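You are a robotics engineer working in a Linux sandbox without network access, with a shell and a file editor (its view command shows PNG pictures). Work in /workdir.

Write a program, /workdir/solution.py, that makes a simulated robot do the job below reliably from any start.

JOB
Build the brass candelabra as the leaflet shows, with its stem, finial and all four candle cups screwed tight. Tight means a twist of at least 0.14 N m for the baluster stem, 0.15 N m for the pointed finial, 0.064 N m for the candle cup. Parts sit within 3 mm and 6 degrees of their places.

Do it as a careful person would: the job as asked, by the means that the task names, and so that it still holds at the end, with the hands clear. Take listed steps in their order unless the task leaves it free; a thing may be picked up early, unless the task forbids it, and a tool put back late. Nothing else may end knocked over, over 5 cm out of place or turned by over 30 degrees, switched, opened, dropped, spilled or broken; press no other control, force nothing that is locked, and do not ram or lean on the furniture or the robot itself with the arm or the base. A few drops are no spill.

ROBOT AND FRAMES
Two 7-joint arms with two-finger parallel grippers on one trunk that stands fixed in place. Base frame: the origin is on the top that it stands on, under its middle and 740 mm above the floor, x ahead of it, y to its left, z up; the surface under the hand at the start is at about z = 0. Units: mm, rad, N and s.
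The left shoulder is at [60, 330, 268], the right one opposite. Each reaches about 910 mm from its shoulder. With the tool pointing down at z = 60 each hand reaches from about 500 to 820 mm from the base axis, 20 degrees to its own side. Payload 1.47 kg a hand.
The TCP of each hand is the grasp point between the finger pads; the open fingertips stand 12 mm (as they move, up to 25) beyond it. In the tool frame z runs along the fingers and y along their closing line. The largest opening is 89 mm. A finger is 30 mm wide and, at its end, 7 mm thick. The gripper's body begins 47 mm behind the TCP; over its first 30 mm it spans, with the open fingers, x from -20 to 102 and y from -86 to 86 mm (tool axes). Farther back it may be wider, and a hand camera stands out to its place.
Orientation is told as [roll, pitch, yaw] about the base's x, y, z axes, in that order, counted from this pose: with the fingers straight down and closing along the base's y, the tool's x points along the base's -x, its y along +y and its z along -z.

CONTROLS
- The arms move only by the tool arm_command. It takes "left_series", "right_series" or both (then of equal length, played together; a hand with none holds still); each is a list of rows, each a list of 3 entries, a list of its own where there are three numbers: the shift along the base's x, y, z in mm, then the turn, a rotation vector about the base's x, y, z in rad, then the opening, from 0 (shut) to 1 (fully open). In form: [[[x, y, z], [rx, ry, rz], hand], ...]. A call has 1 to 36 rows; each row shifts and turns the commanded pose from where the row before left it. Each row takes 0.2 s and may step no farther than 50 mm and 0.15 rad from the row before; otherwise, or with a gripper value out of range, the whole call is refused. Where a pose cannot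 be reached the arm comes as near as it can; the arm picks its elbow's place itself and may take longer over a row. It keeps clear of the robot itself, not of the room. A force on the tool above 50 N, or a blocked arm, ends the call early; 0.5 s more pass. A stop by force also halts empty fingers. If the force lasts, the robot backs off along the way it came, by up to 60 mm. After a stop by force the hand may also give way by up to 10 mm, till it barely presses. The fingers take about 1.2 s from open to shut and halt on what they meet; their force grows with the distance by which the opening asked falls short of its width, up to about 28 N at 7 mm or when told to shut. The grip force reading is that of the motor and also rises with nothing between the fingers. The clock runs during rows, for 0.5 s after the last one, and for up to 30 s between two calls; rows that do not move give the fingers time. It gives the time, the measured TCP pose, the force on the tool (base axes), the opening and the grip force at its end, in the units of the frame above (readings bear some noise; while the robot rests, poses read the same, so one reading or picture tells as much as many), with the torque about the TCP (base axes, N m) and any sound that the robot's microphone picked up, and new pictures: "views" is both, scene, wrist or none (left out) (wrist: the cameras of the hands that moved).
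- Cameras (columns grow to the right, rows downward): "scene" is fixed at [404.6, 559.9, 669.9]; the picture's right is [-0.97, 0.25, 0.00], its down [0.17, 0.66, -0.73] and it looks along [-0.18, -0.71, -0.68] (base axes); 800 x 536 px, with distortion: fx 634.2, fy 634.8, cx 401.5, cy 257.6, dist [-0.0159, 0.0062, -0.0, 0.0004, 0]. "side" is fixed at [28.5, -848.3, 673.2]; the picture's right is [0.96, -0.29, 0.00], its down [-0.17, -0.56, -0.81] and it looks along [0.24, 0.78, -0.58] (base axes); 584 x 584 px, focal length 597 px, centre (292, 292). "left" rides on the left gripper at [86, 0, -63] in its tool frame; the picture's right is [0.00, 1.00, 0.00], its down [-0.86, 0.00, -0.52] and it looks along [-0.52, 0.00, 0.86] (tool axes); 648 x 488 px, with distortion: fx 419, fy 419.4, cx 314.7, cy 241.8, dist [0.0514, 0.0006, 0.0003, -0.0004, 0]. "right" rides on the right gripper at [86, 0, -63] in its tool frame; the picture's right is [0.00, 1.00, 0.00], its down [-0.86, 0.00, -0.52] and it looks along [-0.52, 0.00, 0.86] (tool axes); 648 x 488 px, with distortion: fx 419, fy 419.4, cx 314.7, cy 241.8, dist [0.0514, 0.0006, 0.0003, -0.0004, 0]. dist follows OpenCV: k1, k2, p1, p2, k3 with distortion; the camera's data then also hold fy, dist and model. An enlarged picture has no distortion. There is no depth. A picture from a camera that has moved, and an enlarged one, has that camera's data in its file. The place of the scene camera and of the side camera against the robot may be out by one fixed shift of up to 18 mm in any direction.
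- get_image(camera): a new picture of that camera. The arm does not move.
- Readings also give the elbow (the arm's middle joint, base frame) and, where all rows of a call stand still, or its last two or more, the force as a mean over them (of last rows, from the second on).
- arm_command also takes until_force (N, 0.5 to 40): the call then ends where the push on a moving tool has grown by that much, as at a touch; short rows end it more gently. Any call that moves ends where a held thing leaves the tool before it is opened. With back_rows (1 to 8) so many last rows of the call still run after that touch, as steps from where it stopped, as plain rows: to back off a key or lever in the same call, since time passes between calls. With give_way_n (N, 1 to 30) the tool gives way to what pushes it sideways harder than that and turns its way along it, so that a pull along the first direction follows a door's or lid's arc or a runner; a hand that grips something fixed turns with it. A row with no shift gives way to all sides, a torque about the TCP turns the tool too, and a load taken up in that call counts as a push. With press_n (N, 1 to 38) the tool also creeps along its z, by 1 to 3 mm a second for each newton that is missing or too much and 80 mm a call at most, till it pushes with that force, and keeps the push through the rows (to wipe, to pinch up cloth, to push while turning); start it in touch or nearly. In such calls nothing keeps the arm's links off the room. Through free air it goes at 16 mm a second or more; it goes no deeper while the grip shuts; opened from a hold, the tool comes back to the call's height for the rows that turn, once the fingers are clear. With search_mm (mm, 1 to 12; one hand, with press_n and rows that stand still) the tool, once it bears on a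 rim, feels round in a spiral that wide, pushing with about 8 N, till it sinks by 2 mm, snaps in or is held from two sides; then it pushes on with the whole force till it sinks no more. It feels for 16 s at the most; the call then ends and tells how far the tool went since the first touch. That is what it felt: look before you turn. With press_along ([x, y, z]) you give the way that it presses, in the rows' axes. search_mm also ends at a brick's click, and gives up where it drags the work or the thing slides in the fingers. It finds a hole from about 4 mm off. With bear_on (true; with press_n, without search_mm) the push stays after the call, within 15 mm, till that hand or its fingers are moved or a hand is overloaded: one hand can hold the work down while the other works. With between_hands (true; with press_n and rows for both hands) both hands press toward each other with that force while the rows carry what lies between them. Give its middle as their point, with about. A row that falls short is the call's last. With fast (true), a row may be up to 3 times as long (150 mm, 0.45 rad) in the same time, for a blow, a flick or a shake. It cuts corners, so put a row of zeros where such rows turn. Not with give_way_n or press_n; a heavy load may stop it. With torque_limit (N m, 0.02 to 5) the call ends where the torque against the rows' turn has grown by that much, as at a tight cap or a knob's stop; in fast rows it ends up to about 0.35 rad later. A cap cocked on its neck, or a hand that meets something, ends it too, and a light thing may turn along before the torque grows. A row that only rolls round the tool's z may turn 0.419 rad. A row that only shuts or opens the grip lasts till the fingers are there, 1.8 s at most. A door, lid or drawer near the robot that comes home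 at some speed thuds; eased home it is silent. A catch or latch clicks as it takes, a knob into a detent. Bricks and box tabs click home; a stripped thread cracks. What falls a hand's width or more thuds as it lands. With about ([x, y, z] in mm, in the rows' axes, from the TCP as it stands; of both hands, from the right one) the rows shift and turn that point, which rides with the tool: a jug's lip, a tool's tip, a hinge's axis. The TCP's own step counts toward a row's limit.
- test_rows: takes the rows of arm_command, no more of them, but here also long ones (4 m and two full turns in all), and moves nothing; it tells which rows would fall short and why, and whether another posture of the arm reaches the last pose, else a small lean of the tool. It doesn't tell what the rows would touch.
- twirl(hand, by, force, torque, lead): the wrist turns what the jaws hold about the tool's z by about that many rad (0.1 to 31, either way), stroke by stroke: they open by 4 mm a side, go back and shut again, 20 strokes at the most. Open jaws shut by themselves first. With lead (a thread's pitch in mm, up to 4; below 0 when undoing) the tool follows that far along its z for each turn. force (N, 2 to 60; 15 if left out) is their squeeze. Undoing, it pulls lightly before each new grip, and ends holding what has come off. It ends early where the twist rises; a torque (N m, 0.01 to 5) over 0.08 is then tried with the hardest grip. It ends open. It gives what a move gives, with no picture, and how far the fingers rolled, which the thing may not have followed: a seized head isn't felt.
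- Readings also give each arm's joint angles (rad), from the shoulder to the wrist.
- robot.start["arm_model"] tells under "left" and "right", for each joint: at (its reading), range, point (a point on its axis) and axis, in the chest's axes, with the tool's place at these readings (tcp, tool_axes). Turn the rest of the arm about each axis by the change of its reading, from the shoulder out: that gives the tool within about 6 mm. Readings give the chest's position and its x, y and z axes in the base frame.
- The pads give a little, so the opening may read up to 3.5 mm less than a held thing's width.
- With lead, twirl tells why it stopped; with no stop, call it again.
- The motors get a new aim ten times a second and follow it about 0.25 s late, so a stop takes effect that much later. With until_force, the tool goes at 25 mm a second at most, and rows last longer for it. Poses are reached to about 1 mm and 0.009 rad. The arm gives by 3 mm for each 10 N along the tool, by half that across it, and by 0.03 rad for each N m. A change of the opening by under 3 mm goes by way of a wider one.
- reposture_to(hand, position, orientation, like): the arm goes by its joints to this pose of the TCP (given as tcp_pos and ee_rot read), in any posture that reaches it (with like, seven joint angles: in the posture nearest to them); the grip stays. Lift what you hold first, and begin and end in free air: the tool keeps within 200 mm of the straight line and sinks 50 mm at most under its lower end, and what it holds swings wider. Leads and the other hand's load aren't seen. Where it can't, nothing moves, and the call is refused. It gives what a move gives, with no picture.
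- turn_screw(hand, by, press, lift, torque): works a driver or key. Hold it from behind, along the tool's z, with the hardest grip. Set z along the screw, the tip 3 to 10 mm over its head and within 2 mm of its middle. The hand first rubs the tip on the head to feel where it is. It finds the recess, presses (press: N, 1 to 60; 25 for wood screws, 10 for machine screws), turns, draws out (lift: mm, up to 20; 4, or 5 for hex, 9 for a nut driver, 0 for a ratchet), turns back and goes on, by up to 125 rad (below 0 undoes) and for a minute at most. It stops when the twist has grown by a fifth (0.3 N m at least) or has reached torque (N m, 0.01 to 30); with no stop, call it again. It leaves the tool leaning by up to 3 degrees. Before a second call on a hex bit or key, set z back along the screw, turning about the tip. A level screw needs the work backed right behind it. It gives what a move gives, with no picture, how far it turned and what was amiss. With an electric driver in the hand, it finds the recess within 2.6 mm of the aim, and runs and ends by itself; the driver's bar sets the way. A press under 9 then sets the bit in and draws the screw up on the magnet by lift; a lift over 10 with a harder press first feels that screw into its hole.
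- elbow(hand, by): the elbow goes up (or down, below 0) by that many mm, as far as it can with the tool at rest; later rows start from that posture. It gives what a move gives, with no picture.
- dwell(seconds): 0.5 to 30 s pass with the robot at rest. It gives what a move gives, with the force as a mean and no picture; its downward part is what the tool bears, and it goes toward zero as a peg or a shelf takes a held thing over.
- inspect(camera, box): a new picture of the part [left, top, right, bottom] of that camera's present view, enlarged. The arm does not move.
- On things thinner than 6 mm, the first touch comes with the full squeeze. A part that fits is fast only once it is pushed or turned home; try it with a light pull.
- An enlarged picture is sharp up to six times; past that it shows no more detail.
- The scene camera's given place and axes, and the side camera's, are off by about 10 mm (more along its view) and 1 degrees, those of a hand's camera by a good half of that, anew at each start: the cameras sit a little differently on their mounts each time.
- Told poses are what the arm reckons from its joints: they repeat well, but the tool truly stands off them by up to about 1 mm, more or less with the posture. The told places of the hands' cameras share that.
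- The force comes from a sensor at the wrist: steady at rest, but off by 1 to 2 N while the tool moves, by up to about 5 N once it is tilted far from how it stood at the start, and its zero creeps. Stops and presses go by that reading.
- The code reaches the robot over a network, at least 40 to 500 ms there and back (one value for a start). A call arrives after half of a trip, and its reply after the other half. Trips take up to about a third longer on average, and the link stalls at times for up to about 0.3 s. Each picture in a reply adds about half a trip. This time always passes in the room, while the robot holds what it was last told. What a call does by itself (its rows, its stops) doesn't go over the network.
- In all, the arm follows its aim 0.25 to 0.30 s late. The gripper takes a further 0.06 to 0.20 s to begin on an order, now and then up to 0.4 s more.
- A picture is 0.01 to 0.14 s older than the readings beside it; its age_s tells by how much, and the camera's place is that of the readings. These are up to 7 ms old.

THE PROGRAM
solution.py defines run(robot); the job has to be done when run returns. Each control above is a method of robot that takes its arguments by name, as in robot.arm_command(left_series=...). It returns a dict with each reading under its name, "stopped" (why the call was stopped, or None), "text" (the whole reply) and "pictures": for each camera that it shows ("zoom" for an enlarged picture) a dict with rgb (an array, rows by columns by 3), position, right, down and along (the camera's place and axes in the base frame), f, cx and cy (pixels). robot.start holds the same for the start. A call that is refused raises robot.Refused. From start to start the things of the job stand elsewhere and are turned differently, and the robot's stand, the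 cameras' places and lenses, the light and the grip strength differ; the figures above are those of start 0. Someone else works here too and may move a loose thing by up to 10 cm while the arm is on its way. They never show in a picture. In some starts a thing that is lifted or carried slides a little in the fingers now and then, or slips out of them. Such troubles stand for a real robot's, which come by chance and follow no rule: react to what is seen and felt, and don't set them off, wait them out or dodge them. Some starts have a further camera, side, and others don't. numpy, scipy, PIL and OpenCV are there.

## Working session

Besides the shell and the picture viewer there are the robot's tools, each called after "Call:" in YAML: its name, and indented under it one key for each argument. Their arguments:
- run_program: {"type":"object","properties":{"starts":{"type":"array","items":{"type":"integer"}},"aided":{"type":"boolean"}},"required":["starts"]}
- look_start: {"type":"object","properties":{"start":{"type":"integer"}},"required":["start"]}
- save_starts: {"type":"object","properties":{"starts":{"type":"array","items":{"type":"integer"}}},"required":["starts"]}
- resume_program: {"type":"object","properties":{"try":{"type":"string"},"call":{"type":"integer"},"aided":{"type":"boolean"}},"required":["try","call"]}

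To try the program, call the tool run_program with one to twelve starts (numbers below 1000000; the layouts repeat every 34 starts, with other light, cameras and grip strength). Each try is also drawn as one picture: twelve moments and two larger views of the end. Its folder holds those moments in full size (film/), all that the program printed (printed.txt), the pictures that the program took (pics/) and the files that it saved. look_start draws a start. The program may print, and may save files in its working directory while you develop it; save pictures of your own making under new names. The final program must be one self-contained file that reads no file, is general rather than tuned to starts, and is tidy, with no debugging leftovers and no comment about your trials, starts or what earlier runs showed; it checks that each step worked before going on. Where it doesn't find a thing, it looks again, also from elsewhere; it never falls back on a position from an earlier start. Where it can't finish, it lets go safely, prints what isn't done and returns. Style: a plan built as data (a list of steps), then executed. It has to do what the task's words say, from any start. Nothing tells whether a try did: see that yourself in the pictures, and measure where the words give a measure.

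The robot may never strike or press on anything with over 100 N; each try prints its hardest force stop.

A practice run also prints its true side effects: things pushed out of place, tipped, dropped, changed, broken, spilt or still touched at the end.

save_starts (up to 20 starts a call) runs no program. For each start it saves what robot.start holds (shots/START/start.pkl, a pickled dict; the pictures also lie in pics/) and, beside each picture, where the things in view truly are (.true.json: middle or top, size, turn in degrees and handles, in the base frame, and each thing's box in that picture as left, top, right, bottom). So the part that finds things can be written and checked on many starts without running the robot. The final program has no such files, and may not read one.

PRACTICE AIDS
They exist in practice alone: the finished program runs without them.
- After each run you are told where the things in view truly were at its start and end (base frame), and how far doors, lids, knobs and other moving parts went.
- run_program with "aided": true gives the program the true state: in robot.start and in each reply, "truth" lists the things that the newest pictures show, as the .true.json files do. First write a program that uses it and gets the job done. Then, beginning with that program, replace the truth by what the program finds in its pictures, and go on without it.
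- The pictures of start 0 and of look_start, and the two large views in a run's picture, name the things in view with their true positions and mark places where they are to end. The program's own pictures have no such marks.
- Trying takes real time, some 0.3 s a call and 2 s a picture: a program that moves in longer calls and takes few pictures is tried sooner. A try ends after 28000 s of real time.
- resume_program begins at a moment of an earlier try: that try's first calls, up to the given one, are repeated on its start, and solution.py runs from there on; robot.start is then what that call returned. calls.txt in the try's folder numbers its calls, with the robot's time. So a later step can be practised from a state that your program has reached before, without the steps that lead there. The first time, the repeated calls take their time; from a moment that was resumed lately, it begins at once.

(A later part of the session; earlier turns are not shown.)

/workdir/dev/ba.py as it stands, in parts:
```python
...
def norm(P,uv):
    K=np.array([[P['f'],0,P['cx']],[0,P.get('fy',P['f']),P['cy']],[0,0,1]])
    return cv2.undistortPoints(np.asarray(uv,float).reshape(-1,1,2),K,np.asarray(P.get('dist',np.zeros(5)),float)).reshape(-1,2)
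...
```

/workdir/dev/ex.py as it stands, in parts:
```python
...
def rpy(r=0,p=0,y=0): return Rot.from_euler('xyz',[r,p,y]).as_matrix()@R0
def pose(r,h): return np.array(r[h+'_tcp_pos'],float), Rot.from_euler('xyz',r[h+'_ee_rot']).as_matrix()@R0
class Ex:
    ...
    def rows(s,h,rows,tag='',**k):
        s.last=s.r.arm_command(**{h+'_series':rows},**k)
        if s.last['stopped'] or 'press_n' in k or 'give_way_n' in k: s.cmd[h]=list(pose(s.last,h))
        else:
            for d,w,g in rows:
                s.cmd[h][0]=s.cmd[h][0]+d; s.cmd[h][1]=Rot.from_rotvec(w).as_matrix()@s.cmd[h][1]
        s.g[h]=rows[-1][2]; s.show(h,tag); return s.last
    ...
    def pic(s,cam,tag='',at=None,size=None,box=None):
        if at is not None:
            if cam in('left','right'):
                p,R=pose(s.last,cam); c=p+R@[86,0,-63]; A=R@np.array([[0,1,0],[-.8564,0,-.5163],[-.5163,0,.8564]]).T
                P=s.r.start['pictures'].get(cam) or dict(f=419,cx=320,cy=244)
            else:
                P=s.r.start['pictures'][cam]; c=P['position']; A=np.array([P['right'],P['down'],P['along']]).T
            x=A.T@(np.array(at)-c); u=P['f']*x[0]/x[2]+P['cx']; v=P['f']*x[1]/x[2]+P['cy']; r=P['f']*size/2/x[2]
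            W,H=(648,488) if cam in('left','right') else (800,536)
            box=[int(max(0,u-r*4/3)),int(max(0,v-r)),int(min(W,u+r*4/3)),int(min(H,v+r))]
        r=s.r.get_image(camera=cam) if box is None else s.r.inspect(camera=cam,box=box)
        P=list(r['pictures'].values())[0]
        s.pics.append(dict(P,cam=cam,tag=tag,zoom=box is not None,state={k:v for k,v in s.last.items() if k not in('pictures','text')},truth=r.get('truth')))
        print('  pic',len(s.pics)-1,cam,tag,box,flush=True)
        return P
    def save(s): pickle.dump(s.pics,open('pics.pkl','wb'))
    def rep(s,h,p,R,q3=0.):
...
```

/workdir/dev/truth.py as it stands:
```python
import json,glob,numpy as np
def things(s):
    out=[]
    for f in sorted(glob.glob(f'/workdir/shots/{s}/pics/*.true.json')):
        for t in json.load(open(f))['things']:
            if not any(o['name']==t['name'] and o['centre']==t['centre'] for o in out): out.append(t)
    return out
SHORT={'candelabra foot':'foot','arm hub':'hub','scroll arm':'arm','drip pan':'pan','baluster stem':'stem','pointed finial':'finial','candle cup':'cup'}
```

```bash
cd /workdir; df -h . | tail -1; cat > src/a_head.py <<'E'
"""Builds the brass candelabra: finds its parts with the hand cameras, then follows the leaflet."""
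import itertools
from dataclasses import dataclass, field

import cv2
import numpy as np
from scipy import ndimage
from scipy.optimize import least_squares
from scipy.spatial import cKDTree
from scipy.spatial.transform import Rotation

cv2.setNumThreads(1)

# ---------------------------------------------------------------- poses (mm, rad; 4 x 4 matrices)

X, Y, Z = np.eye(3)
TOOL_DOWN = np.diag([-1.0, 1.0, -1.0])


def pose(position=(0, 0, 0), rotation=np.eye(3)):
    result = np.eye(4)
    result[:3, :3], result[:3, 3] = rotation, position
    return result


def turn(vector):
    return Rotation.from_rotvec(vector).as_matrix()


def rotation_vector(matrix):
    return Rotation.from_matrix(matrix).as_rotvec()


def inverse(frame):
    return pose(-frame[:3, :3].T @ frame[:3, 3], frame[:3, :3].T)


def apply(frame, points):
    return points @ frame[:3, :3].T + frame[:3, 3]


def shifted(frame, shift):
    return pose(frame[:3, 3] + shift, frame[:3, :3])


def turned(frame, vector, about):
    rotation = turn(vector)
    return pose(about + rotation @ (frame[:3, 3] - about), rotation @ frame[:3, :3])


def tool_down(position, yaw):
    """The tool pointing down, its camera looking towards the bearing `yaw`."""
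    return pose(position, turn(yaw * Z) @ TOOL_DOWN)


def unit(vectors):
    return vectors / (np.linalg.norm(vectors, axis=-1, keepdims=True) + 1e-12)


def length(vector):
    return float(np.linalg.norm(vector))


def bearing(vector):
    return float(np.arctan2(vector[1], vector[0]))


def angle(first, second):
    return float(np.arccos(np.clip(unit(first) @ unit(second), -1, 1)))


def nearest_rotation(matrix):
    u, _, vt = np.linalg.svd(matrix)
    return u @ vt


def grid(*axes):
    return np.stack(np.meshgrid(*axes, indexing="ij"), -1).astype(np.float32)

E
cat > src/c_kin.py <<'E'

# ---------------------------------------------------------------- kinematics

class Chain:
    """Forward and inverse kinematics of one arm, for many poses at once."""

    def __init__(self, start, side):
        model, chest = start["arm_model"][side], np.array(start["chest position"])
        self.at, self.limits = np.array(model["at"]), np.array(model["range"]).T
        self.points, self.axes = np.array(model["point"]) + chest, unit(np.array(model["axis"]))
        self.tool = pose(np.array(model["tcp"]) + chest, nearest_rotation(np.array(model["tool_axes"]).T))
        self.cross = np.array([np.cross(np.eye(3), axis) for axis in self.axes])
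        self.shoulder = self.points[0]

    def forward(self, joints):
        """Tool poses, and the point and axis of every joint."""
        count = len(joints)
        rotation, origin = np.tile(np.eye(3), (count, 1, 1)), np.zeros((count, 3))
        points, axes = np.empty((count, 7, 3)), np.empty((count, 7, 3))
        for i, cross in enumerate(self.cross):
            points[:, i], axes[:, i] = rotation @ self.points[i] + origin, rotation @ self.axes[i]
            by = (joints[:, i] - self.at[i])[:, None, None]
            rotation = rotation @ (np.eye(3) + np.sin(by) * cross + (1 - np.cos(by)) * (cross @ cross))
            origin = points[:, i] - rotation @ self.points[i]
        frames = np.tile(np.eye(4), (count, 1, 1))
        frames[:, :3, :3], frames[:, :3, 3] = rotation, origin
        return frames @ self.tool, points, axes

    def solve(self, frames, seeds, steps=25, elbow_free=False):
        """Newton's method from the seeds; gives the joints and whether each pose was reached."""
        joints = np.array(seeds, float)
        for _ in range(steps):
            tools, points, axes = self.forward(joints)
            error = np.c_[(frames[:, :3, 3] - tools[:, :3, 3]) / 300,
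                          rotation_vector(frames[:, :3, :3] @ tools[:, :3, :3].transpose(0, 2, 1))]
            jacobian = np.concatenate([np.cross(axes, tools[:, None, :3, 3] - points) / 300, axes], 2)
            jacobian[:, 2] *= elbow_free
            normal = jacobian.transpose(0, 2, 1) @ jacobian + 2e-4 * np.eye(6)
            change = (jacobian @ np.linalg.solve(normal, error[..., None]))[..., 0]
            joints += change / np.maximum(1, np.abs(change).max(1, keepdims=True) / 0.5)
            joints[:, 0::2] = (joints[:, 0::2] + np.pi) % (2 * np.pi) - np.pi
        inside = ((joints > self.limits[0] + 0.06) & (joints < self.limits[1] - 0.06)).all(1)
        return joints, inside & (np.abs(error).max(1) < 2e-3)

    def strain(self, joints):
        """How awkward postures are: the plain one has the elbow up and the wrist unturned."""
        margin = np.minimum(joints - self.limits[0], self.limits[1] - joints)
        return (0.6 * np.abs(joints[:, 2]) + 0.5 * np.abs(joints[:, 4])
                + 4 * np.maximum(0, 0.35 - margin).sum(1) + 2 * np.maximum(0, joints[:, 3] - 2.6))

    def postures(self, frame):
        """The postures that reach a tool pose, the least awkward first."""
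        heading = self.axes[0, 2] * bearing(frame[:3, 3] - 220 * frame[:3, 2] - self.shoulder)
        seeds = np.array([[heading - 0.7 * elbow, 0, elbow, 1.3, wrist, bend, 0]
                          for elbow in (0, -0.5, 0.5, -1.1, 1.1)
                          for wrist, bend in ((0, 1.2), (1.5, 1.0), (-1.5, 1.0), (3, -1.0))])
        tools, _, axes = self.forward(seeds)
        across = np.cross(tools[:, :3, 0], frame[:3, 0])
        seeds[:, 6] = np.arctan2((across * axes[:, 6]).sum(1), tools[:, :3, 0] @ frame[:3, 0])
        joints, reached = self.solve(np.tile(frame, (len(seeds), 1, 1)), seeds)
        joints = joints[reached]
        joints = joints[np.unique(joints.round(1), axis=0, return_index=True)[1]]
        return joints[np.argsort(self.strain(joints))]

    def links(self, joints):
        """Centres of balls that fill the arm's links, for each posture."""
        _, points, axes = self.forward(joints)
        forearm = axes[:, 4] * np.sign(((points[:, 3] - points[:, 4]) * axes[:, 4]).sum(1))[:, None]
        corners = [points[:, 1], points[:, 2], points[:, 3], points[:, 4] + 260 * forearm, points[:, 4], points[:, 6]]
        return np.stack([a + share * (b - a) for (a, b), count in zip(itertools.pairwise(corners), (5, 1, 2, 5, 2))
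                         for share in np.arange(1, count + 1) / count], 1)

E
cat > dev/lib.py <<'E'
import glob,os,sys,pickle,time
for _f in sorted(glob.glob('/workdir/src/*.py')): exec(compile(open(_f).read(),_f,'exec'))
np.set_printoptions(precision=2,suppress=True,linewidth=170)
E
cat > /tmp/t.py <<'E'
exec(open('/workdir/dev/lib.py').read())
S=pickle.load(open('/workdir/shots/0/start.pkl','rb'))
L=Chain(S,'left'); R=Chain(S,'right')
print(L.forward(np.array([S['left_joint angles']]))[0][0], L.axes[0], R.axes[0])
for C,p in((L,[400,0,50]),(L,[126,439,42]),(L,[126,439,250]),(R,[159,-319,38]),(R,[159,-319,150]),(L,[159,-319,38])):
    t=time.time(); q=C.postures(tool_down(p,1.5)); print(p,len(q),round(time.time()-t,3)); print(q[:3],C.strain(q)[:3])
print(L.links(np.array([S['left_joint angles']]))[0].round())
E
python /tmp/t.py
```

```text
/dev/vda        252G  2.1G   80G   3% /
[[ -1.    -0.    -0.   386.54]
 [ -0.     1.    -0.   -67.75]
 [  0.    -0.    -1.   318.75]
 [  0.     0.     0.     1.  ]] [ 0.  0. -1.] [0. 0. 1.]
[400, 0, 50] 9 0.01
[[ 0.77  0.3   0.    2.23 -0.    0.61 -0.87]
 [ 1.27  0.34 -0.5   2.22  0.28  0.64 -1.07]
 [ 0.27  0.34  0.5   2.22 -0.28  0.64 -0.67]] [0.   0.44 0.44]
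[126, 439, 42] 4 0.011
[[-0.37 -0.27 -0.5   2.94  2.85 -0.46  0.91]
 [-1.69 -0.27  0.5   2.94 -2.85 -0.46  0.03]
 [-2.58 -0.85  1.1   3.09 -2.08 -0.87 -1.02]] [3.49 3.49 3.79]
[126, 439, 250] 3 0.01
[[-1.03 -1.38  0.    2.82 -0.    1.7  -2.67]
 [ 0.21 -0.97 -0.5   2.62  2.73 -1.44  1.47]
 [-2.27 -0.97  0.5   2.62 -2.73 -1.44 -0.53]] [0.48 2.35 2.35]
[159, -319, 38] 2 0.011
[[-0.67 -0.4   0.5   3.05 -2.73 -0.48 -2.08]
 [ 0.89 -0.4  -0.5   3.05  2.73 -0.48 -0.7 ]] [3.62 3.62]
[159, -319, 150] 2 0.01
[[ 1.19 -0.96 -0.5   2.93  2.7  -1.14 -0.42]
 [-0.97 -0.96  0.5   2.93 -2.7  -1.15 -2.36]] [2.79 2.79]
[159, -319, 38] 5 0.009
[[ 1.42  0.86  0.    1.33  0.    0.95 -0.22]
 [ 1.08  0.93  0.5   1.31 -0.47  1.02  0.02]
 [ 1.75  0.93 -0.5   1.31  0.47  1.02 -0.46]] [0.   0.53 0.53]
[[ 65. 325. 326.]
 [ 70. 320. 384.]
 [ 75. 314. 443.]
 [ 79. 309. 501.]
 [ 84. 304. 559.]
 [117. 264. 553.]
 [147. 227. 583.]
 [178. 190. 614.]
 [210. 150. 604.]
 [242. 111. 594.]
 [274.  71. 585.]
 [306.  31. 575.]
 [339.  -8. 566.]
 [363. -38. 517.]
 [386. -68. 469.]]
```

```bash
cd /workdir; cat > dev/ex2.py <<'E'
exec(open('/workdir/dev/lib.py').read())
class Ex2:
    def __init__(s,robot):
        s.r=robot; s.last=robot.start; s.ch={h:Chain(robot.start,h) for h in('left','right')}
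        s.aim={h:s.pose(h) for h in s.ch}; s.g={h:1. for h in s.ch}; s.pics=[]; s.t0=time.time(); s.log=open('log.txt','w')
    def pose(s,h): return pose(s.last[h+'_tcp_pos'],Rotation.from_euler('xyz',s.last[h+'_ee_rot']).as_matrix()@TOOL_DOWN)
    def say(s,*a): print(*a,file=s.log,flush=True)
    def show(s,h,tag=''):
        r=s.last
        s.say(f"[{time.time()-s.t0:.0f}] {h[0]} {tag} t={r['t']} p={r[h+'_tcp_pos']} r={r[h+'_ee_rot']} F={r[h+'_force']} T={r[h+'_wrist_torque']} gap={r[h+'_finger_gap']} q={r[h+'_joint angles']}",
          [l for l in r['text'].split('\n') if not l.startswith(('left','right','chest','t:'))])
    def mk(s,h,F,g=None,step=45,rot=.14):
        A=s.aim[h]; d=F[:3,3]-A[:3,3]; w=rotation_vector(F[:3,:3]@A[:3,:3].T)
        if length(d)<.01 and length(np.cross(w,A[:3,2]))<1e-3: rot=.4
        n=int(max(length(d)/step,length(w)/rot))+1
        return [[(d/n).tolist(),(w/n).tolist(),s.g[h] if g is None else g]]*n
    def rows(s,h,rows,tag='',**k):
        s.last=s.r.arm_command(**{h+'_series':rows},**k)
        if s.last['stopped'] or 'press_n' in k or 'give_way_n' in k: s.aim[h]=s.pose(h)
        else:
            for d,w,g in rows: s.aim[h]=pose(s.aim[h][:3,3]+d,turn(w)@s.aim[h][:3,:3])
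        s.g[h]=rows[-1][2]; s.show(h,tag); return s.last
    def go(s,h,F,g=None,step=45,still=0,tag='go',**k):
        rows=s.mk(h,F,g,step); rows=rows+[[[0,0,0],[0,0,0],rows[0][2]]]*still
        for i in range(0,len(rows),36):
            s.rows(h,rows[i:i+36],tag,**k)
            if s.last['stopped']: break
        return s.last
    def by(s,h,d,**k): return s.go(h,shifted(s.aim[h],np.array(d,float)),**k)
    def grip(s,h,g): return s.rows(h,[[[0,0,0],[0,0,0],g]],'grip')
    def test(s,h,F,tag=''):
        t=s.r.test_rows(**{h+'_series':s.mk(h,F,step=25)[:36]})['text']; s.say('  TEST',h,tag,F[:3,3].round(),t); return 'every row' in t
    def rep(s,h,F,q=None,still=0):
        if q is None:
            Q=s.ch[h].postures(F)
            if not len(Q): s.say('no ik',h,F[:3,3]); return False
            q=Q[0]
        try: s.last=s.r.reposture_to(hand=h,position=F[:3,3].tolist(),orientation=Rotation.from_matrix(F[:3,:3]@TOOL_DOWN).as_euler('xyz').tolist(),like=list(map(float,q)))
        except s.r.Refused as e: s.say('REFUSED',h,F[:3,3].round(),q,e); return False
        s.aim[h]=F.copy(); s.show(h,f'rep {q}')
        if still: s.go(h,F,still=still-1)
        return True
    def pic(s,h,tag='',at=None,size=None):
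        box=None
        if at is not None:
            if h in s.ch:
                T=s.pose(h); c=apply(T,np.array([86,0,-63.])); A=T[:3,:3]@np.array([[0,1,0],[-.8564,0,-.5163],[-.5163,0,.8564]]).T; P=dict(f=419,cx=320,cy=244); W,H=648,488
            else:
                P=s.r.start['pictures'][h]; c=P['position']; A=np.array([P['right'],P['down'],P['along']]).T; H,W=P['rgb'].shape[:2]
            x=A.T@(np.array(at)-c); u=P['f']*x[0]/x[2]+P['cx']; v=P['f']*x[1]/x[2]+P['cy']; r=P['f']*size/2/x[2]
            box=[int(max(0,u-r*4/3)),int(max(0,v-r)),int(min(W,u+r*4/3)),int(min(H,v+r))]
        r=s.r.get_image(camera=h) if box is None else s.r.inspect(camera=h,box=box)
        P=list(r['pictures'].values())[0]
        s.pics.append(dict(P,cam=h,tag=tag,box=box,state={k:v for k,v in s.last.items() if k not in('pictures','text','truth')},truth=r.get('truth')))
        return P
    def save(s): pickle.dump(dict(pics=s.pics,start={k:v for k,v in s.r.start.items() if k!='pictures'}),open('pics.pkl','wb'))
E
cat > solution.py <<'E'
exec(open('/workdir/dev/ex2.py').read())
def run(robot):
    e=Ex2(robot); S={'left':1,'right':-1}; T=robot.start['truth']
    az=lambda h,p:bearing(np.array(p)-e.ch[h].shoulder[:len(p)])
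    park=lambda h:e.rep(h,tool_down([250,620*S[h],380],az(h,[250,620*S[h]])+np.pi))
    def orbit(h,p,tag,**k):
        if not e.rep(h,tool_down(p,az(h,p)+np.pi/4),still=1): return
        for i in range(4):
            if i: e.go(h,turned(e.aim[h],Z*np.pi/2,e.aim[h][:3,3]),still=2)
            e.pic(h,tag,**k)
    try:
        for h in S: e.go(h,tool_down([400,S[h]*max(250,S[h]*e.aim[h][1,3]),350],0)) if h=='left' else None
        park('right')
        want=[]
        for n in('foot','hub','stem','finial','cup','pan','scroll'):
            c=[t for t in T if n in t['name']]; c.sort(key=lambda t:-t['tilt']); want+=c[:2 if n=='scroll' else 1]
        for h in S:
            for p in((230,120),(480,120),(500,400),(300,430)): orbit(h,[p[0],p[1]*S[h],320],'survey')
            for t in want:
                c=np.array(t['centre']); d={k:length((c-e.ch[k].shoulder)[:2]) for k in S}
                if min(S,key=lambda k:abs(d[k]-420))!=h: continue
                z=230 if c[0]>450 or 'stem' in t['name'] or length(c[:2])<170 or min(d.values())<200 else 190
                if e.rep(h,tool_down([*c[:2],300],az(h,c)+np.pi/4)):
                    orbit(h,[*c[:2],z],t['name'],at=c,size=max(t['size'])+40); e.by(h,[0,0,300-z])
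            park(h)
    finally: e.save()
E
```

```text
(no output)
```

Call:
run_program:
  starts: [0,1,4,7,10,17,25,33]
  aided: true

```text
start 0: the program ran to its end; ended at 201 s after 154 calls; force stops 0; side effects: none; picture: runs/009_start0/film.png
truly, at the start (base frame, mm): candelabra foot middle [248.0, -24.0, 24.0], turned -70.0 degrees; arm hub middle [110.0, 70.0, 9.0], turned -174.0 degrees; scroll arm middle [321.0, 180.0, 34.0], turned -48.0 degrees; drip pan middle [166.0, -240.0, 21.0], turned -95.0 degrees; scroll arm middle [102.0, 24.0, 40.0], turned 79.0 degrees; drip pan middle [159.0, -319.0, 21.0], turned -95.0 degrees; scroll arm middle [176.0, 127.0, 28.0], turned -76.0 degrees; drip pan middle [245.0, -247.0, 21.0], turned -95.0 degrees; scroll arm middle [307.0, -131.0, 28.0], turned -4.0 degrees; drip pan middle [238.0, -326.0, 21.0], turned -95.0 degrees; baluster stem middle [471.0, 226.0, 68.0], turned 128.0 degrees; pointed finial middle [219.0, -153.0, 34.0], turned -135.0 degrees; candle cup middle [372.0, -264.0, 21.0], turned 77.0 degrees; candle cup middle [378.0, -326.0, 21.0], turned -44.0 degrees; candle cup middle [397.0, -56.0, 21.0], turned -70.0 degrees; candle cup middle [495.0, -373.0, 21.0], turned -120.0 degrees
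truly, at the end (base frame, mm): candelabra foot middle [248.0, -24.0, 24.0], turned -70.0 degrees; arm hub middle [110.0, 70.0, 9.0], turned -174.0 degrees; scroll arm middle [321.0, 180.0, 34.0], turned -48.0 degrees; drip pan middle [166.0, -240.0, 21.0], turned -95.0 degrees; scroll arm middle [102.0, 24.0, 40.0], turned 79.0 degrees; drip pan middle [159.0, -319.0, 21.0], turned -95.0 degrees; scroll arm middle [176.0, 127.0, 28.0], turned -76.0 degrees; drip pan middle [245.0, -247.0, 21.0], turned -95.0 degrees; scroll arm middle [307.0, -131.0, 28.0], turned -4.0 degrees; drip pan middle [238.0, -326.0, 21.0], turned -95.0 degrees; baluster stem middle [471.0, 226.0, 68.0], turned 128.0 degrees; pointed finial middle [219.0, -153.0, 34.0], turned -135.0 degrees; candle cup middle [372.0, -264.0, 21.0], turned 77.0 degrees; candle cup middle [378.0, -326.0, 21.0], turned -44.0 degrees; candle cup middle [397.0, -56.0, 21.0], turned -70.0 degrees; candle cup middle [495.0, -373.0, 21.0], turned -120.0 degrees

start 1: the program ran to its end; ended at 257 s after 154 calls; force stops 0; side effects: none; picture: runs/009_start1/film.png
truly, at the start (base frame, mm): candelabra foot middle [320.0, -49.0, 24.0], turned -102.0 degrees; arm hub middle [410.0, -222.0, 9.0], turned 92.0 degrees; scroll arm middle [77.0, 125.0, 8.0], turned 81.0 degrees; drip pan middle [246.0, -234.0, 21.0], turned -95.0 degrees; scroll arm middle [307.0, 289.0, 28.0], turned -152.0 degrees; drip pan middle [239.0, -313.0, 21.0], turned -95.0 degrees; scroll arm middle [503.0, 206.0, 28.0], turned 102.0 degrees; drip pan middle [326.0, -241.0, 21.0], turned -95.0 degrees; scroll arm middle [457.0, 70.0, 28.0], turned -157.0 degrees; drip pan middle [319.0, -320.0, 21.0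], turned -95.0 degrees; baluster stem middle [344.0, -159.0, 68.0], turned 117.0 degrees; pointed finial middle [445.0, -375.0, 34.0], turned 106.0 degrees; candle cup middle [175.0, -153.0, 21.0], turned -57.0 degrees; candle cup middle [142.0, -54.0, 21.0], turned 97.0 degrees; candle cup middle [533.0, -336.0, 21.0], turned 30.0 degrees; candle cup middle [52.0, -104.0, 21.0], turned -134.0 degrees
truly, at the end (base frame, mm): candelabra foot middle [320.0, -49.0, 24.0], turned -102.0 degrees; arm hub middle [410.0, -222.0, 9.0], turned 92.0 degrees; scroll arm middle [77.0, 125.0, 8.0], turned 81.0 degrees; drip pan middle [246.0, -234.0, 21.0], turned -95.0 degrees; scroll arm middle [307.0, 289.0, 28.0], turned -152.0 degrees; drip pan middle [239.0, -313.0, 21.0], turned -95.0 degrees; scroll arm middle [503.0, 206.0, 28.0], turned 102.0 degrees; drip pan middle [326.0, -241.0, 21.0], turned -95.0 degrees; scroll arm middle [457.0, 70.0, 28.0], turned -157.0 degrees; drip pan middle [319.0, -320.0, 21.0], turned -95.0 degrees; baluster stem middle [344.0, -159.0, 68.0], turned 117.0 degrees; pointed finial middle [445.0, -375.0, 34.0], turned 106.0 degrees; candle cup middle [175.0, -153.0, 21.0], turned -57.0 degrees; candle cup middle [142.0, -54.0, 21.0], turned 97.0 degrees; candle cup middle [533.0, -336.0, 21.0], turned 30.0 degrees; candle cup middle [52.0, -104.0, 21.0], turned -134.0 degrees

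start 4: the program ran to its end; ended at 199 s after 146 calls; force stops 0; side effects: none; picture: runs/009_start4/film.png
truly, at the start (base frame, mm): candelabra foot middle [388.0, 2.0, 24.0], turned -10.0 degrees; arm hub middle [222.0, 11.0, 9.0], turned -20.0 degrees; scroll arm middle [173.0, 215.0, 12.0], turned 86.0 degrees; drip pan middle [270.0, -125.0, 21.0], turned -97.0 degrees; scroll arm middle [390.0, 158.0, 28.0], turned -5.0 degrees; drip pan middle [261.0, -204.0, 21.0], turned -97.0 degrees; scroll arm middle [237.0, 296.0, 34.0], turned -50.0 degrees; drip pan middle [350.0, -134.0, 21.0], turned -97.0 degrees; scroll arm middle [490.0, 72.0, 28.0], turned 100.0 degrees; drip pan middle [340.0, -213.0, 21.0], turned -97.0 degrees; baluster stem middle [520.0, 285.0, 68.0], turned 57.0 degrees; pointed finial middle [433.0, 246.0, 34.0], turned -141.0 degrees; candle cup middle [513.0, -316.0, 21.0], turned -58.0 degrees; candle cup middle [254.0, -276.0, 21.0], turned 117.0 degrees; candle cup middle [425.0, -195.0, 21.0], turned -140.0 degrees; candle cup middle [366.0, -280.0, 21.0], turned -21.0 degrees
truly, at the end (base frame, mm): candelabra foot middle [388.0, 2.0, 24.0], turned -10.0 degrees; arm hub middle [222.0, 11.0, 9.0], turned -20.0 degrees; scroll arm middle [173.0, 215.0, 12.0], turned 86.0 degrees; drip pan middle [270.0, -125.0, 21.0], turned -97.0 degrees; scroll arm middle [390.0, 158.0, 28.0], turned -5.0 degrees; drip pan middle [261.0, -204.0, 21.0], turned -97.0 degrees; scroll arm middle [237.0, 296.0, 34.0], turned -50.0 degrees; drip pan middle [350.0, -134.0, 21.0], turned -97.0 degrees; scroll arm middle [490.0, 72.0, 28.0], turned 100.0 degrees; drip pan middle [340.0, -213.0, 21.0], turned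 -97.0 degrees; baluster stem middle [520.0, 285.0, 68.0], turned 57.0 degrees; pointed finial middle [433.0, 246.0, 34.0], turned -141.0 degrees; candle cup middle [513.0, -316.0, 21.0], turned -58.0 degrees; candle cup middle [254.0, -276.0, 21.0], turned 117.0 degrees; candle cup middle [425.0, -195.0, 21.0], turned -140.0 degrees; candle cup middle [366.0, -280.0, 21.0], turned -21.0 degrees

start 7: the program ran to its end; ended at 213 s after 144 calls; force stops 0; side effects: none; picture: runs/009_start7/film.png
truly, at the start (base frame, mm): candelabra foot middle [145.0, 68.0, 24.0], turned -90.0 degrees; arm hub middle [353.0, -68.0, 9.0], turned -20.0 degrees; scroll arm middle [391.0, -3.0, 28.0], turned 33.0 degrees; drip pan middle [210.0, -251.0, 21.0], turned -90.0 degrees; scroll arm middle [119.0, -53.0, 28.0], turned 168.0 degrees; drip pan middle [210.0, -331.0, 21.0], turned -90.0 degrees; scroll arm middle [188.0, 241.0, 36.0], turned 117.0 degrees; drip pan middle [290.0, -252.0, 21.0], turned -90.0 degrees; scroll arm middle [336.0, -85.0, 18.0], turned 100.0 degrees; drip pan middle [290.0, -332.0, 21.0], turned -90.0 degrees; baluster stem middle [230.0, -64.0, 68.0], turned 72.0 degrees; pointed finial middle [145.0, -279.0, 34.0], turned -174.0 degrees; candle cup middle [250.0, -169.0, 21.0], turned 16.0 degrees; candle cup middle [407.0, -218.0, 21.0], turned 170.0 degrees; candle cup middle [76.0, -115.0, 21.0], turned -32.0 degrees; candle cup middle [422.0, -159.0, 21.0], turned 44.0 degrees
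truly, at the end (base frame, mm): candelabra foot middle [145.0, 68.0, 24.0], turned -90.0 degrees; arm hub middle [353.0, -68.0, 9.0], turned -20.0 degrees; scroll arm middle [391.0, -3.0, 28.0], turned 33.0 degrees; drip pan middle [210.0, -251.0, 21.0], turned -90.0 degrees; scroll arm middle [119.0, -53.0, 28.0], turned 168.0 degrees; drip pan middle [210.0, -331.0, 21.0], turned -90.0 degrees; scroll arm middle [188.0, 241.0, 36.0], turned 117.0 degrees; drip pan middle [290.0, -252.0, 21.0], turned -90.0 degrees; scroll arm middle [336.0, -85.0, 18.0], turned 100.0 degrees; drip pan middle [290.0, -332.0, 21.0], turned -90.0 degrees; baluster stem middle [230.0, -64.0, 68.0], turned 72.0 degrees; pointed finial middle [145.0, -279.0, 34.0], turned -174.0 degrees; candle cup middle [250.0, -169.0, 21.0], turned 16.0 degrees; candle cup middle [407.0, -218.0, 21.0], turned 170.0 degrees; candle cup middle [76.0, -115.0, 21.0], turned -32.0 degrees; candle cup middle [422.0, -159.0, 21.0], turned 44.0 degrees

start 10: the program ran to its end; ended at 232 s after 156 calls; force stops 0; side effects: none; picture: runs/009_start10/film.png
truly, at the start (base frame, mm): candelabra foot middle [234.0, 281.0, 24.0], turned 161.0 degrees; arm hub middle [427.0, 287.0, 9.0], turned 17.0 degrees; scroll arm middle [117.0, 562.0, 28.0], turned 36.0 degrees; drip pan middle [204.0, 101.0, 21.0], turned -82.0 degrees; scroll arm middle [126.0, 439.0, 28.0], turned -30.0 degrees; drip pan middle [215.0, 21.0, 21.0], turned -82.0 degrees; scroll arm middle [378.0, 278.0, 12.0], turned -59.0 degrees; drip pan middle [283.0, 111.0, 21.0], turned -82.0 degrees; scroll arm middle [285.0, 477.0, 36.0], turned -18.0 degrees; drip pan middle [294.0, 32.0, 21.0], turned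 -82.0 degrees; baluster stem middle [462.0, 548.0, 68.0], turned 24.0 degrees; pointed finial middle [471.0, 197.0, 34.0], turned 40.0 degrees; candle cup middle [447.0, 82.0, 21.0], turned 179.0 degrees; candle cup middle [358.0, 43.0, 21.0], turned 175.0 degrees; candle cup middle [509.0, 37.0, 21.0], turned -152.0 degrees; candle cup middle [594.0, 47.0, 21.0], turned 87.0 degrees
truly, at the end (base frame, mm): candelabra foot middle [234.0, 281.0, 24.0], turned 161.0 degrees; arm hub middle [427.0, 287.0, 9.0], turned 17.0 degrees; scroll arm middle [117.0, 562.0, 28.0], turned 36.0 degrees; drip pan middle [204.0, 101.0, 21.0], turned -82.0 degrees; scroll arm middle [126.0, 439.0, 28.0], turned -30.0 degrees; drip pan middle [215.0, 21.0, 21.0], turned -82.0 degrees; scroll arm middle [378.0, 278.0, 12.0], turned -59.0 degrees; drip pan middle [283.0, 111.0, 21.0], turned -82.0 degrees; scroll arm middle [285.0, 477.0, 36.0], turned -18.0 degrees; drip pan middle [294.0, 32.0, 21.0], turned -82.0 degrees; baluster stem middle [462.0, 548.0, 68.0], turned 24.0 degrees; pointed finial middle [471.0, 197.0, 34.0], turned 40.0 degrees; candle cup middle [447.0, 82.0, 21.0], turned 179.0 degrees; candle cup middle [358.0, 43.0, 21.0], turned 175.0 degrees; candle cup middle [509.0, 37.0, 21.0], turned -152.0 degrees; candle cup middle [594.0, 47.0, 21.0], turned 87.0 degrees

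start 17: the program ran to its end; ended at 252 s after 164 calls; force stops 0; side effects: none; picture: runs/009_start17/film.png
truly, at the start (base frame, mm): candelabra foot middle [322.0, 46.0, 24.0], turned -100.0 degrees; arm hub middle [373.0, -81.0, 9.0], turned 128.0 degrees; scroll arm middle [347.0, -75.0, 17.0], turned 74.0 degrees; drip pan middle [240.0, -170.0, 21.0], turned -90.0 degrees; scroll arm middle [141.0, 21.0, 28.0], turned 6.0 degrees; drip pan middle [240.0, -250.0, 21.0], turned -90.0 degrees; scroll arm middle [352.0, 323.0, 28.0], turned 174.0 degrees; drip pan middle [320.0, -170.0, 21.0], turned -90.0 degrees; scroll arm middle [223.0, 17.0, 28.0], turned -88.0 degrees; drip pan middle [320.0, -250.0, 21.0], turned -90.0 degrees; baluster stem middle [239.0, 153.0, 68.0], turned -71.0 degrees; pointed finial middle [466.0, 148.0, 34.0], turned -18.0 degrees; candle cup middle [451.0, -250.0, 21.0], turned -168.0 degrees; candle cup middle [135.0, -245.0, 21.0], turned 3.0 degrees; candle cup middle [452.0, -326.0, 21.0], turned -72.0 degrees; candle cup middle [168.0, -101.0, 21.0], turned 18.0 degrees
truly, at the end (base frame, mm): candelabra foot middle [322.0, 46.0, 24.0], turned -100.0 degrees; arm hub middle [373.0, -81.0, 9.0], turned 128.0 degrees; scroll arm middle [347.0, -75.0, 17.0], turned 74.0 degrees; drip pan middle [240.0, -170.0, 21.0], turned -90.0 degrees; scroll arm middle [141.0, 21.0, 28.0], turned 6.0 degrees; drip pan middle [240.0, -250.0, 21.0], turned -90.0 degrees; scroll arm middle [352.0, 323.0, 28.0], turned 174.0 degrees; drip pan middle [320.0, -170.0, 21.0], turned -90.0 degrees; scroll arm middle [223.0, 17.0, 28.0], turned -88.0 degrees; drip pan middle [320.0, -250.0, 21.0], turned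 -90.0 degrees; baluster stem middle [239.0, 153.0, 68.0], turned -71.0 degrees; pointed finial middle [466.0, 148.0, 34.0], turned -18.0 degrees; candle cup middle [451.0, -250.0, 21.0], turned -168.0 degrees; candle cup middle [135.0, -245.0, 21.0], turned 3.0 degrees; candle cup middle [452.0, -326.0, 21.0], turned -72.0 degrees; candle cup middle [168.0, -101.0, 21.0], turned 18.0 degrees

start 25: the program ran to its end; ended at 229 s after 144 calls; force stops 0; side effects: none; picture: runs/009_start25/film.png
truly, at the start (base frame, mm): candelabra foot middle [274.0, -140.0, 24.0], turned -145.0 degrees; arm hub middle [448.0, -231.0, 9.0], turned 131.0 degrees; scroll arm middle [187.0, 208.0, 28.0], turned 175.0 degrees; drip pan middle [273.0, -285.0, 21.0], turned -80.0 degrees; scroll arm middle [468.0, 150.0, 28.0], turned 64.0 degrees; drip pan middle [287.0, -364.0, 21.0], turned -80.0 degrees; scroll arm middle [161.0, 128.0, 28.0], turned 138.0 degrees; drip pan middle [351.0, -271.0, 21.0], turned -80.0 degrees; scroll arm middle [188.0, -7.0, 28.0], turned 142.0 degrees; drip pan middle [365.0, -350.0, 21.0], turned -80.0 degrees; baluster stem middle [259.0, 18.0, 68.0], turned 34.0 degrees; pointed finial middle [454.0, -336.0, 34.0], turned -40.0 degrees; candle cup middle [134.0, -146.0, 21.0], turned -64.0 degrees; candle cup middle [514.0, -398.0, 21.0], turned 52.0 degrees; candle cup middle [187.0, -408.0, 21.0], turned 179.0 degrees; candle cup middle [433.0, -389.0, 21.0], turned 40.0 degrees
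truly, at the end (base frame, mm): candelabra foot middle [274.0, -140.0, 24.0], turned -145.0 degrees; arm hub middle [448.0, -231.0, 9.0], turned 131.0 degrees; scroll arm middle [187.0, 208.0, 28.0], turned 175.0 degrees; drip pan middle [273.0, -285.0, 21.0], turned -80.0 degrees; scroll arm middle [468.0, 150.0, 28.0], turned 64.0 degrees; drip pan middle [287.0, -364.0, 21.0], turned -80.0 degrees; scroll arm middle [161.0, 128.0, 28.0], turned 138.0 degrees; drip pan middle [351.0, -271.0, 21.0], turned -80.0 degrees; scroll arm middle [188.0, -7.0, 28.0], turned 142.0 degrees; drip pan middle [365.0, -350.0, 21.0], turned -80.0 degrees; baluster stem middle [259.0, 18.0, 68.0], turned 34.0 degrees; pointed finial middle [454.0, -336.0, 34.0], turned -40.0 degrees; candle cup middle [134.0, -146.0, 21.0], turned -64.0 degrees; candle cup middle [514.0, -398.0, 21.0], turned 52.0 degrees; candle cup middle [187.0, -408.0, 21.0], turned 179.0 degrees; candle cup middle [433.0, -389.0, 21.0], turned 40.0 degrees

start 33: the program ran to its end; ended at 264 s after 154 calls; force stops 0; side effects: none; picture: runs/009_start33/film.png
truly, at the start (base frame, mm): candelabra foot middle [188.0, -68.0, 24.0], turned -66.0 degrees; arm hub middle [461.0, -224.0, 9.0], turned 139.0 degrees; scroll arm middle [171.0, 146.0, 28.0], turned 102.0 degrees; drip pan middle [148.0, -257.0, 21.0], turned -69.0 degrees; scroll arm middle [319.0, 77.0, 28.0], turned -153.0 degrees; drip pan middle [177.0, -332.0, 21.0], turned -69.0 degrees; scroll arm middle [356.0, 258.0, 12.0], turned 114.0 degrees; drip pan middle [223.0, -229.0, 21.0], turned -69.0 degrees; scroll arm middle [468.0, 178.0, 28.0], turned 84.0 degrees; drip pan middle [251.0, -304.0, 21.0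], turned -69.0 degrees; baluster stem middle [438.0, 317.0, 68.0], turned -12.0 degrees; pointed finial middle [406.0, -85.0, 34.0], turned 133.0 degrees; candle cup middle [334.0, -80.0, 21.0], turned 89.0 degrees; candle cup middle [509.0, -347.0, 21.0], turned 127.0 degrees; candle cup middle [357.0, -321.0, 21.0], turned 51.0 degrees; candle cup middle [384.0, -180.0, 21.0], turned -57.0 degrees
truly, at the end (base frame, mm): candelabra foot middle [188.0, -68.0, 24.0], turned -66.0 degrees; arm hub middle [461.0, -224.0, 9.0], turned 139.0 degrees; scroll arm middle [171.0, 146.0, 28.0], turned 102.0 degrees; drip pan middle [148.0, -257.0, 21.0], turned -69.0 degrees; scroll arm middle [319.0, 77.0, 28.0], turned -153.0 degrees; drip pan middle [177.0, -332.0, 21.0], turned -69.0 degrees; scroll arm middle [356.0, 258.0, 12.0], turned 114.0 degrees; drip pan middle [223.0, -229.0, 21.0], turned -69.0 degrees; scroll arm middle [468.0, 178.0, 28.0], turned 84.0 degrees; drip pan middle [251.0, -304.0, 21.0], turned -69.0 degrees; baluster stem middle [438.0, 317.0, 68.0], turned -12.0 degrees; pointed finial middle [406.0, -85.0, 34.0], turned 133.0 degrees; candle cup middle [334.0, -80.0, 21.0], turned 89.0 degrees; candle cup middle [509.0, -347.0, 21.0], turned 127.0 degrees; candle cup middle [357.0, -321.0, 21.0], turned 51.0 degrees; candle cup middle [384.0, -180.0, 21.0], turned -57.0 degrees
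```

```bash
cd /workdir; grep -h "REFUSED\|no ik\|stopped" runs/009_*/log.txt | cut -c1-250; for d in runs/009_*; do tail -1 $d/log.txt | cut -c1-30; done; grep " rep " runs/009_start0/log.txt | sed -E 's/ r=.*q=/ q=/' | cut -c1-170 | head -14
cat > dev/data.py <<'E'
exec(open('/workdir/dev/lib.py').read())
sys.path.insert(0,'/workdir/dev')
from truth import SHORT
def load(d): return pickle.load(open(f'/workdir/runs/{d}/pics.pkl','rb'))
def mont(ims,out,cols=4,w=400):
    h=int(w*ims[0].shape[0]/ims[0].shape[1]); ims=[cv2.resize(i if i.ndim==3 else np.dstack([i]*3),(w,h),interpolation=cv2.INTER_AREA) for i in ims]
    while len(ims)%cols: ims.append(ims[0]*0)
    cv2.imwrite('/workdir/view/'+out,np.vstack([np.hstack(ims[i:i+cols]) for i in range(0,len(ims),cols)])[:,:,::-1])
E
python - <<'E'
exec(open('/workdir/dev/data.py').read())
D=load('009_start10'); P=D['pics']
mont([p['rgb'] for p in P if p['tag']=='survey'],'a.png',8,240)
for p in [p for p in P if p['cam']=='left'][:28:1]:
    s=p['state']; A=np.array([p['right'],p['down'],p['along']]).T; C=np.array([[0,1,0],[-.8564,0,-.5163],[-.5163,0,.8564]]).T
    R=Rotation.from_euler('xyz',s['left_ee_rot']).as_matrix()@TOOL_DOWN
    print(s['left_tcp_pos'],s['left_ee_rot'],p['position']-s['left_tcp_pos']-A@C.T@[86,0,-63],1000*rotation_vector(A@C.T@R.T)) if len(sys.argv) and P.index(p)%2==0 else 0
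print(P[0]['right'],P[0]['position'],P[0].keys())
E
```

```text
REFUSED left [ 166. -240.  300.] [ 1.39  0.36  0.    1.36  0.    1.42 -2.36] it found no way there; nothing moved
REFUSED left [ 175. -153.  300.] [ 1.34  0.06  0.    1.77 -0.    1.32 -2.36] it found no way there; nothing moved
REFUSED right [234. 281. 230.] [ 1.29  0.6   0.    1.21 -0.    1.34  2.36] it found no way there; nothing moved
REFUSED left [ 134. -146.  300.] [ 1.42  0.01  0.    1.82  0.    1.31 -2.36] it found no way there; nothing moved
REFUSED right [187. 208. 300.] [ 1.34  0.26  0.    1.51 -0.    1.37  2.36] it found no way there; nothing moved
REFUSED left [ 148. -257.  300.] [ 1.42  0.42  0.    1.28  0.    1.44 -2.36] it found no way there; nothing moved
REFUSED right [173. 215. 300.] [ 1.37  0.27  0.    1.49 -0.    1.38  2.36] it found no way there; nothing moved
REFUSED right [237. 296. 230.] [ 1.3   0.67  0.    1.08 -0.    1.38  2.36] it found no way there; nothing moved
REFUSED left [ 145. -279.  300.] [ 1.43  0.52  0.    1.13  0.    1.49 -2.36] it found no way there; nothing moved
REFUSED left [ 210. -251.  300.] [ 1.32  0.45  0.    1.23  0.    1.46 -2.36] it found no way there; nothing moved
[468] r rep [-0.99 -0.43  0.  
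[527] r rep [-0.99 -0.43  0.  
[504] r rep [-0.99 -0.43  0.  
[527] r rep [-0.99 -0.43  0.  
[472] r rep [-0.99 -0.43  0.  
[510] r rep [-0.99 -0.43  0.  
[441] r rep [-0.99 -0.43  0.  
[455] r rep [-0.99 -0.43  0.  
[8] r rep [-0.99 -0.43  0.    2.02  0.    1.55 -0.  ] t=5.8 p=[250.3, -620.0, 380.2] q=[-0.948, -0.422, -0.031, 2.012, -0.012, 1.555, 0.014] []
[11] l rep [ 0.89 -0.72  0.    2.39 -0.    1.48 -2.36] t=7.1 p=[229.7, 120.3, 320.3] q=[0.901, -0.724, -0.003, 2.391, -0.007, 1.475, -2.349] []
[36] l rep [ 0.46 -0.04  0.    1.82  0.    1.36 -2.36] t=18.9 p=[479.6, 120.5, 319.8] q=[0.367, -0.035, 0.093, 1.817, 0.007, 1.361, -2.361] []
[60] l rep [-0.16 -0.12  0.    1.9  -0.    1.35 -2.36] t=31.7 p=[499.4, 400.2, 319.8] q=[-0.049, -0.117, -0.105, 1.906, -0.012, 1.353, -2.344] []
[83] l rep [-0.4  -0.76  0.    2.41 -0.    1.49 -2.36] t=44.3 p=[300.0, 430.1, 319.8] q=[-0.37, -0.759, -0.017, 2.41, -0.012, 1.491, -2.339] []
[108] l rep [ 1.08 -0.27  0.    2.11 -0.    1.3  -2.36] t=56.1 p=[247.8, -24.3, 300.1] q=[1.051, -0.264, 0.03, 2.108, 0.009, 1.299, -2.361] []
[112] l rep [ 1.08 -0.18  0.    2.35 -0.    0.97 -2.36] t=57.2 p=[248.3, -24.0, 189.9] q=[1.04, -0.182, 0.04, 2.349, 0.01, 0.976, -2.361] []
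[141] l rep [ 0.25 -0.19  0.    2.03 -0.    1.29 -2.36] t=71.1 p=[470.9, 225.9, 299.8] q=[0.298, -0.185, -0.047, 2.033, -0.005, 1.295, -2.346] []
[144] l rep [ 0.25 -0.15  0.    2.2  -0.    1.09 -2.36] t=72.1 p=[471.2, 225.5, 230.0] q=[0.297, -0.148, -0.047, 2.196, -0.005, 1.094, -2.346] []
[178] l rep [ 1.25  0.1   0.    1.72  0.    1.33 -2.36] t=85.8 p=[218.8, -153.0, 299.7] q=[1.173, 0.101, 0.086, 1.714, -0.009, 1.326, -2.351] []
[182] l rep [ 1.25  0.16  0.    1.95 -0.    1.02 -2.36] t=86.9 p=[220.0, -153.2, 190.1] q=[1.243, 0.168, 0.009, 1.948, -0.002, 1.028, -2.356] []
[204] l rep [ 0.52 -0.62  0.    2.38 -0.    1.37 -2.36] t=93.8 p=[320.6, 180.3, 299.9] q=[0.536, -0.616, -0.014, 2.382, -0.002, 1.374, -2.351] []
[206] l rep [ 0.52 -0.55  0.    2.66 -0.    1.04 -2.36] t=95.0 p=[321.2, 179.7, 190.1] q=[0.545, -0.55, -0.021, 2.656, -0.012, 1.037, -2.344] []
[236] l rep [-0.99 -0.43  0.    2.02 -0.    1.55 -0.  ] t=105.8 p=[249.9, 620.5, 380.0] q=[-0.944, -0.428, -0.037, 2.019, -0.014, 1.546, 0.019] []
[229.9, 120.1, 320.1] [0.0, 0.0, -0.107] [-1.52 -0.45  1.12] [-0.78 -2.38  2.19]Traceback (most recent call last):
  File "<stdin>", line 7, in <module>
ValueError: The truth value of an array with more than one element is ambiguous. Use a.any() or a.all()
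```

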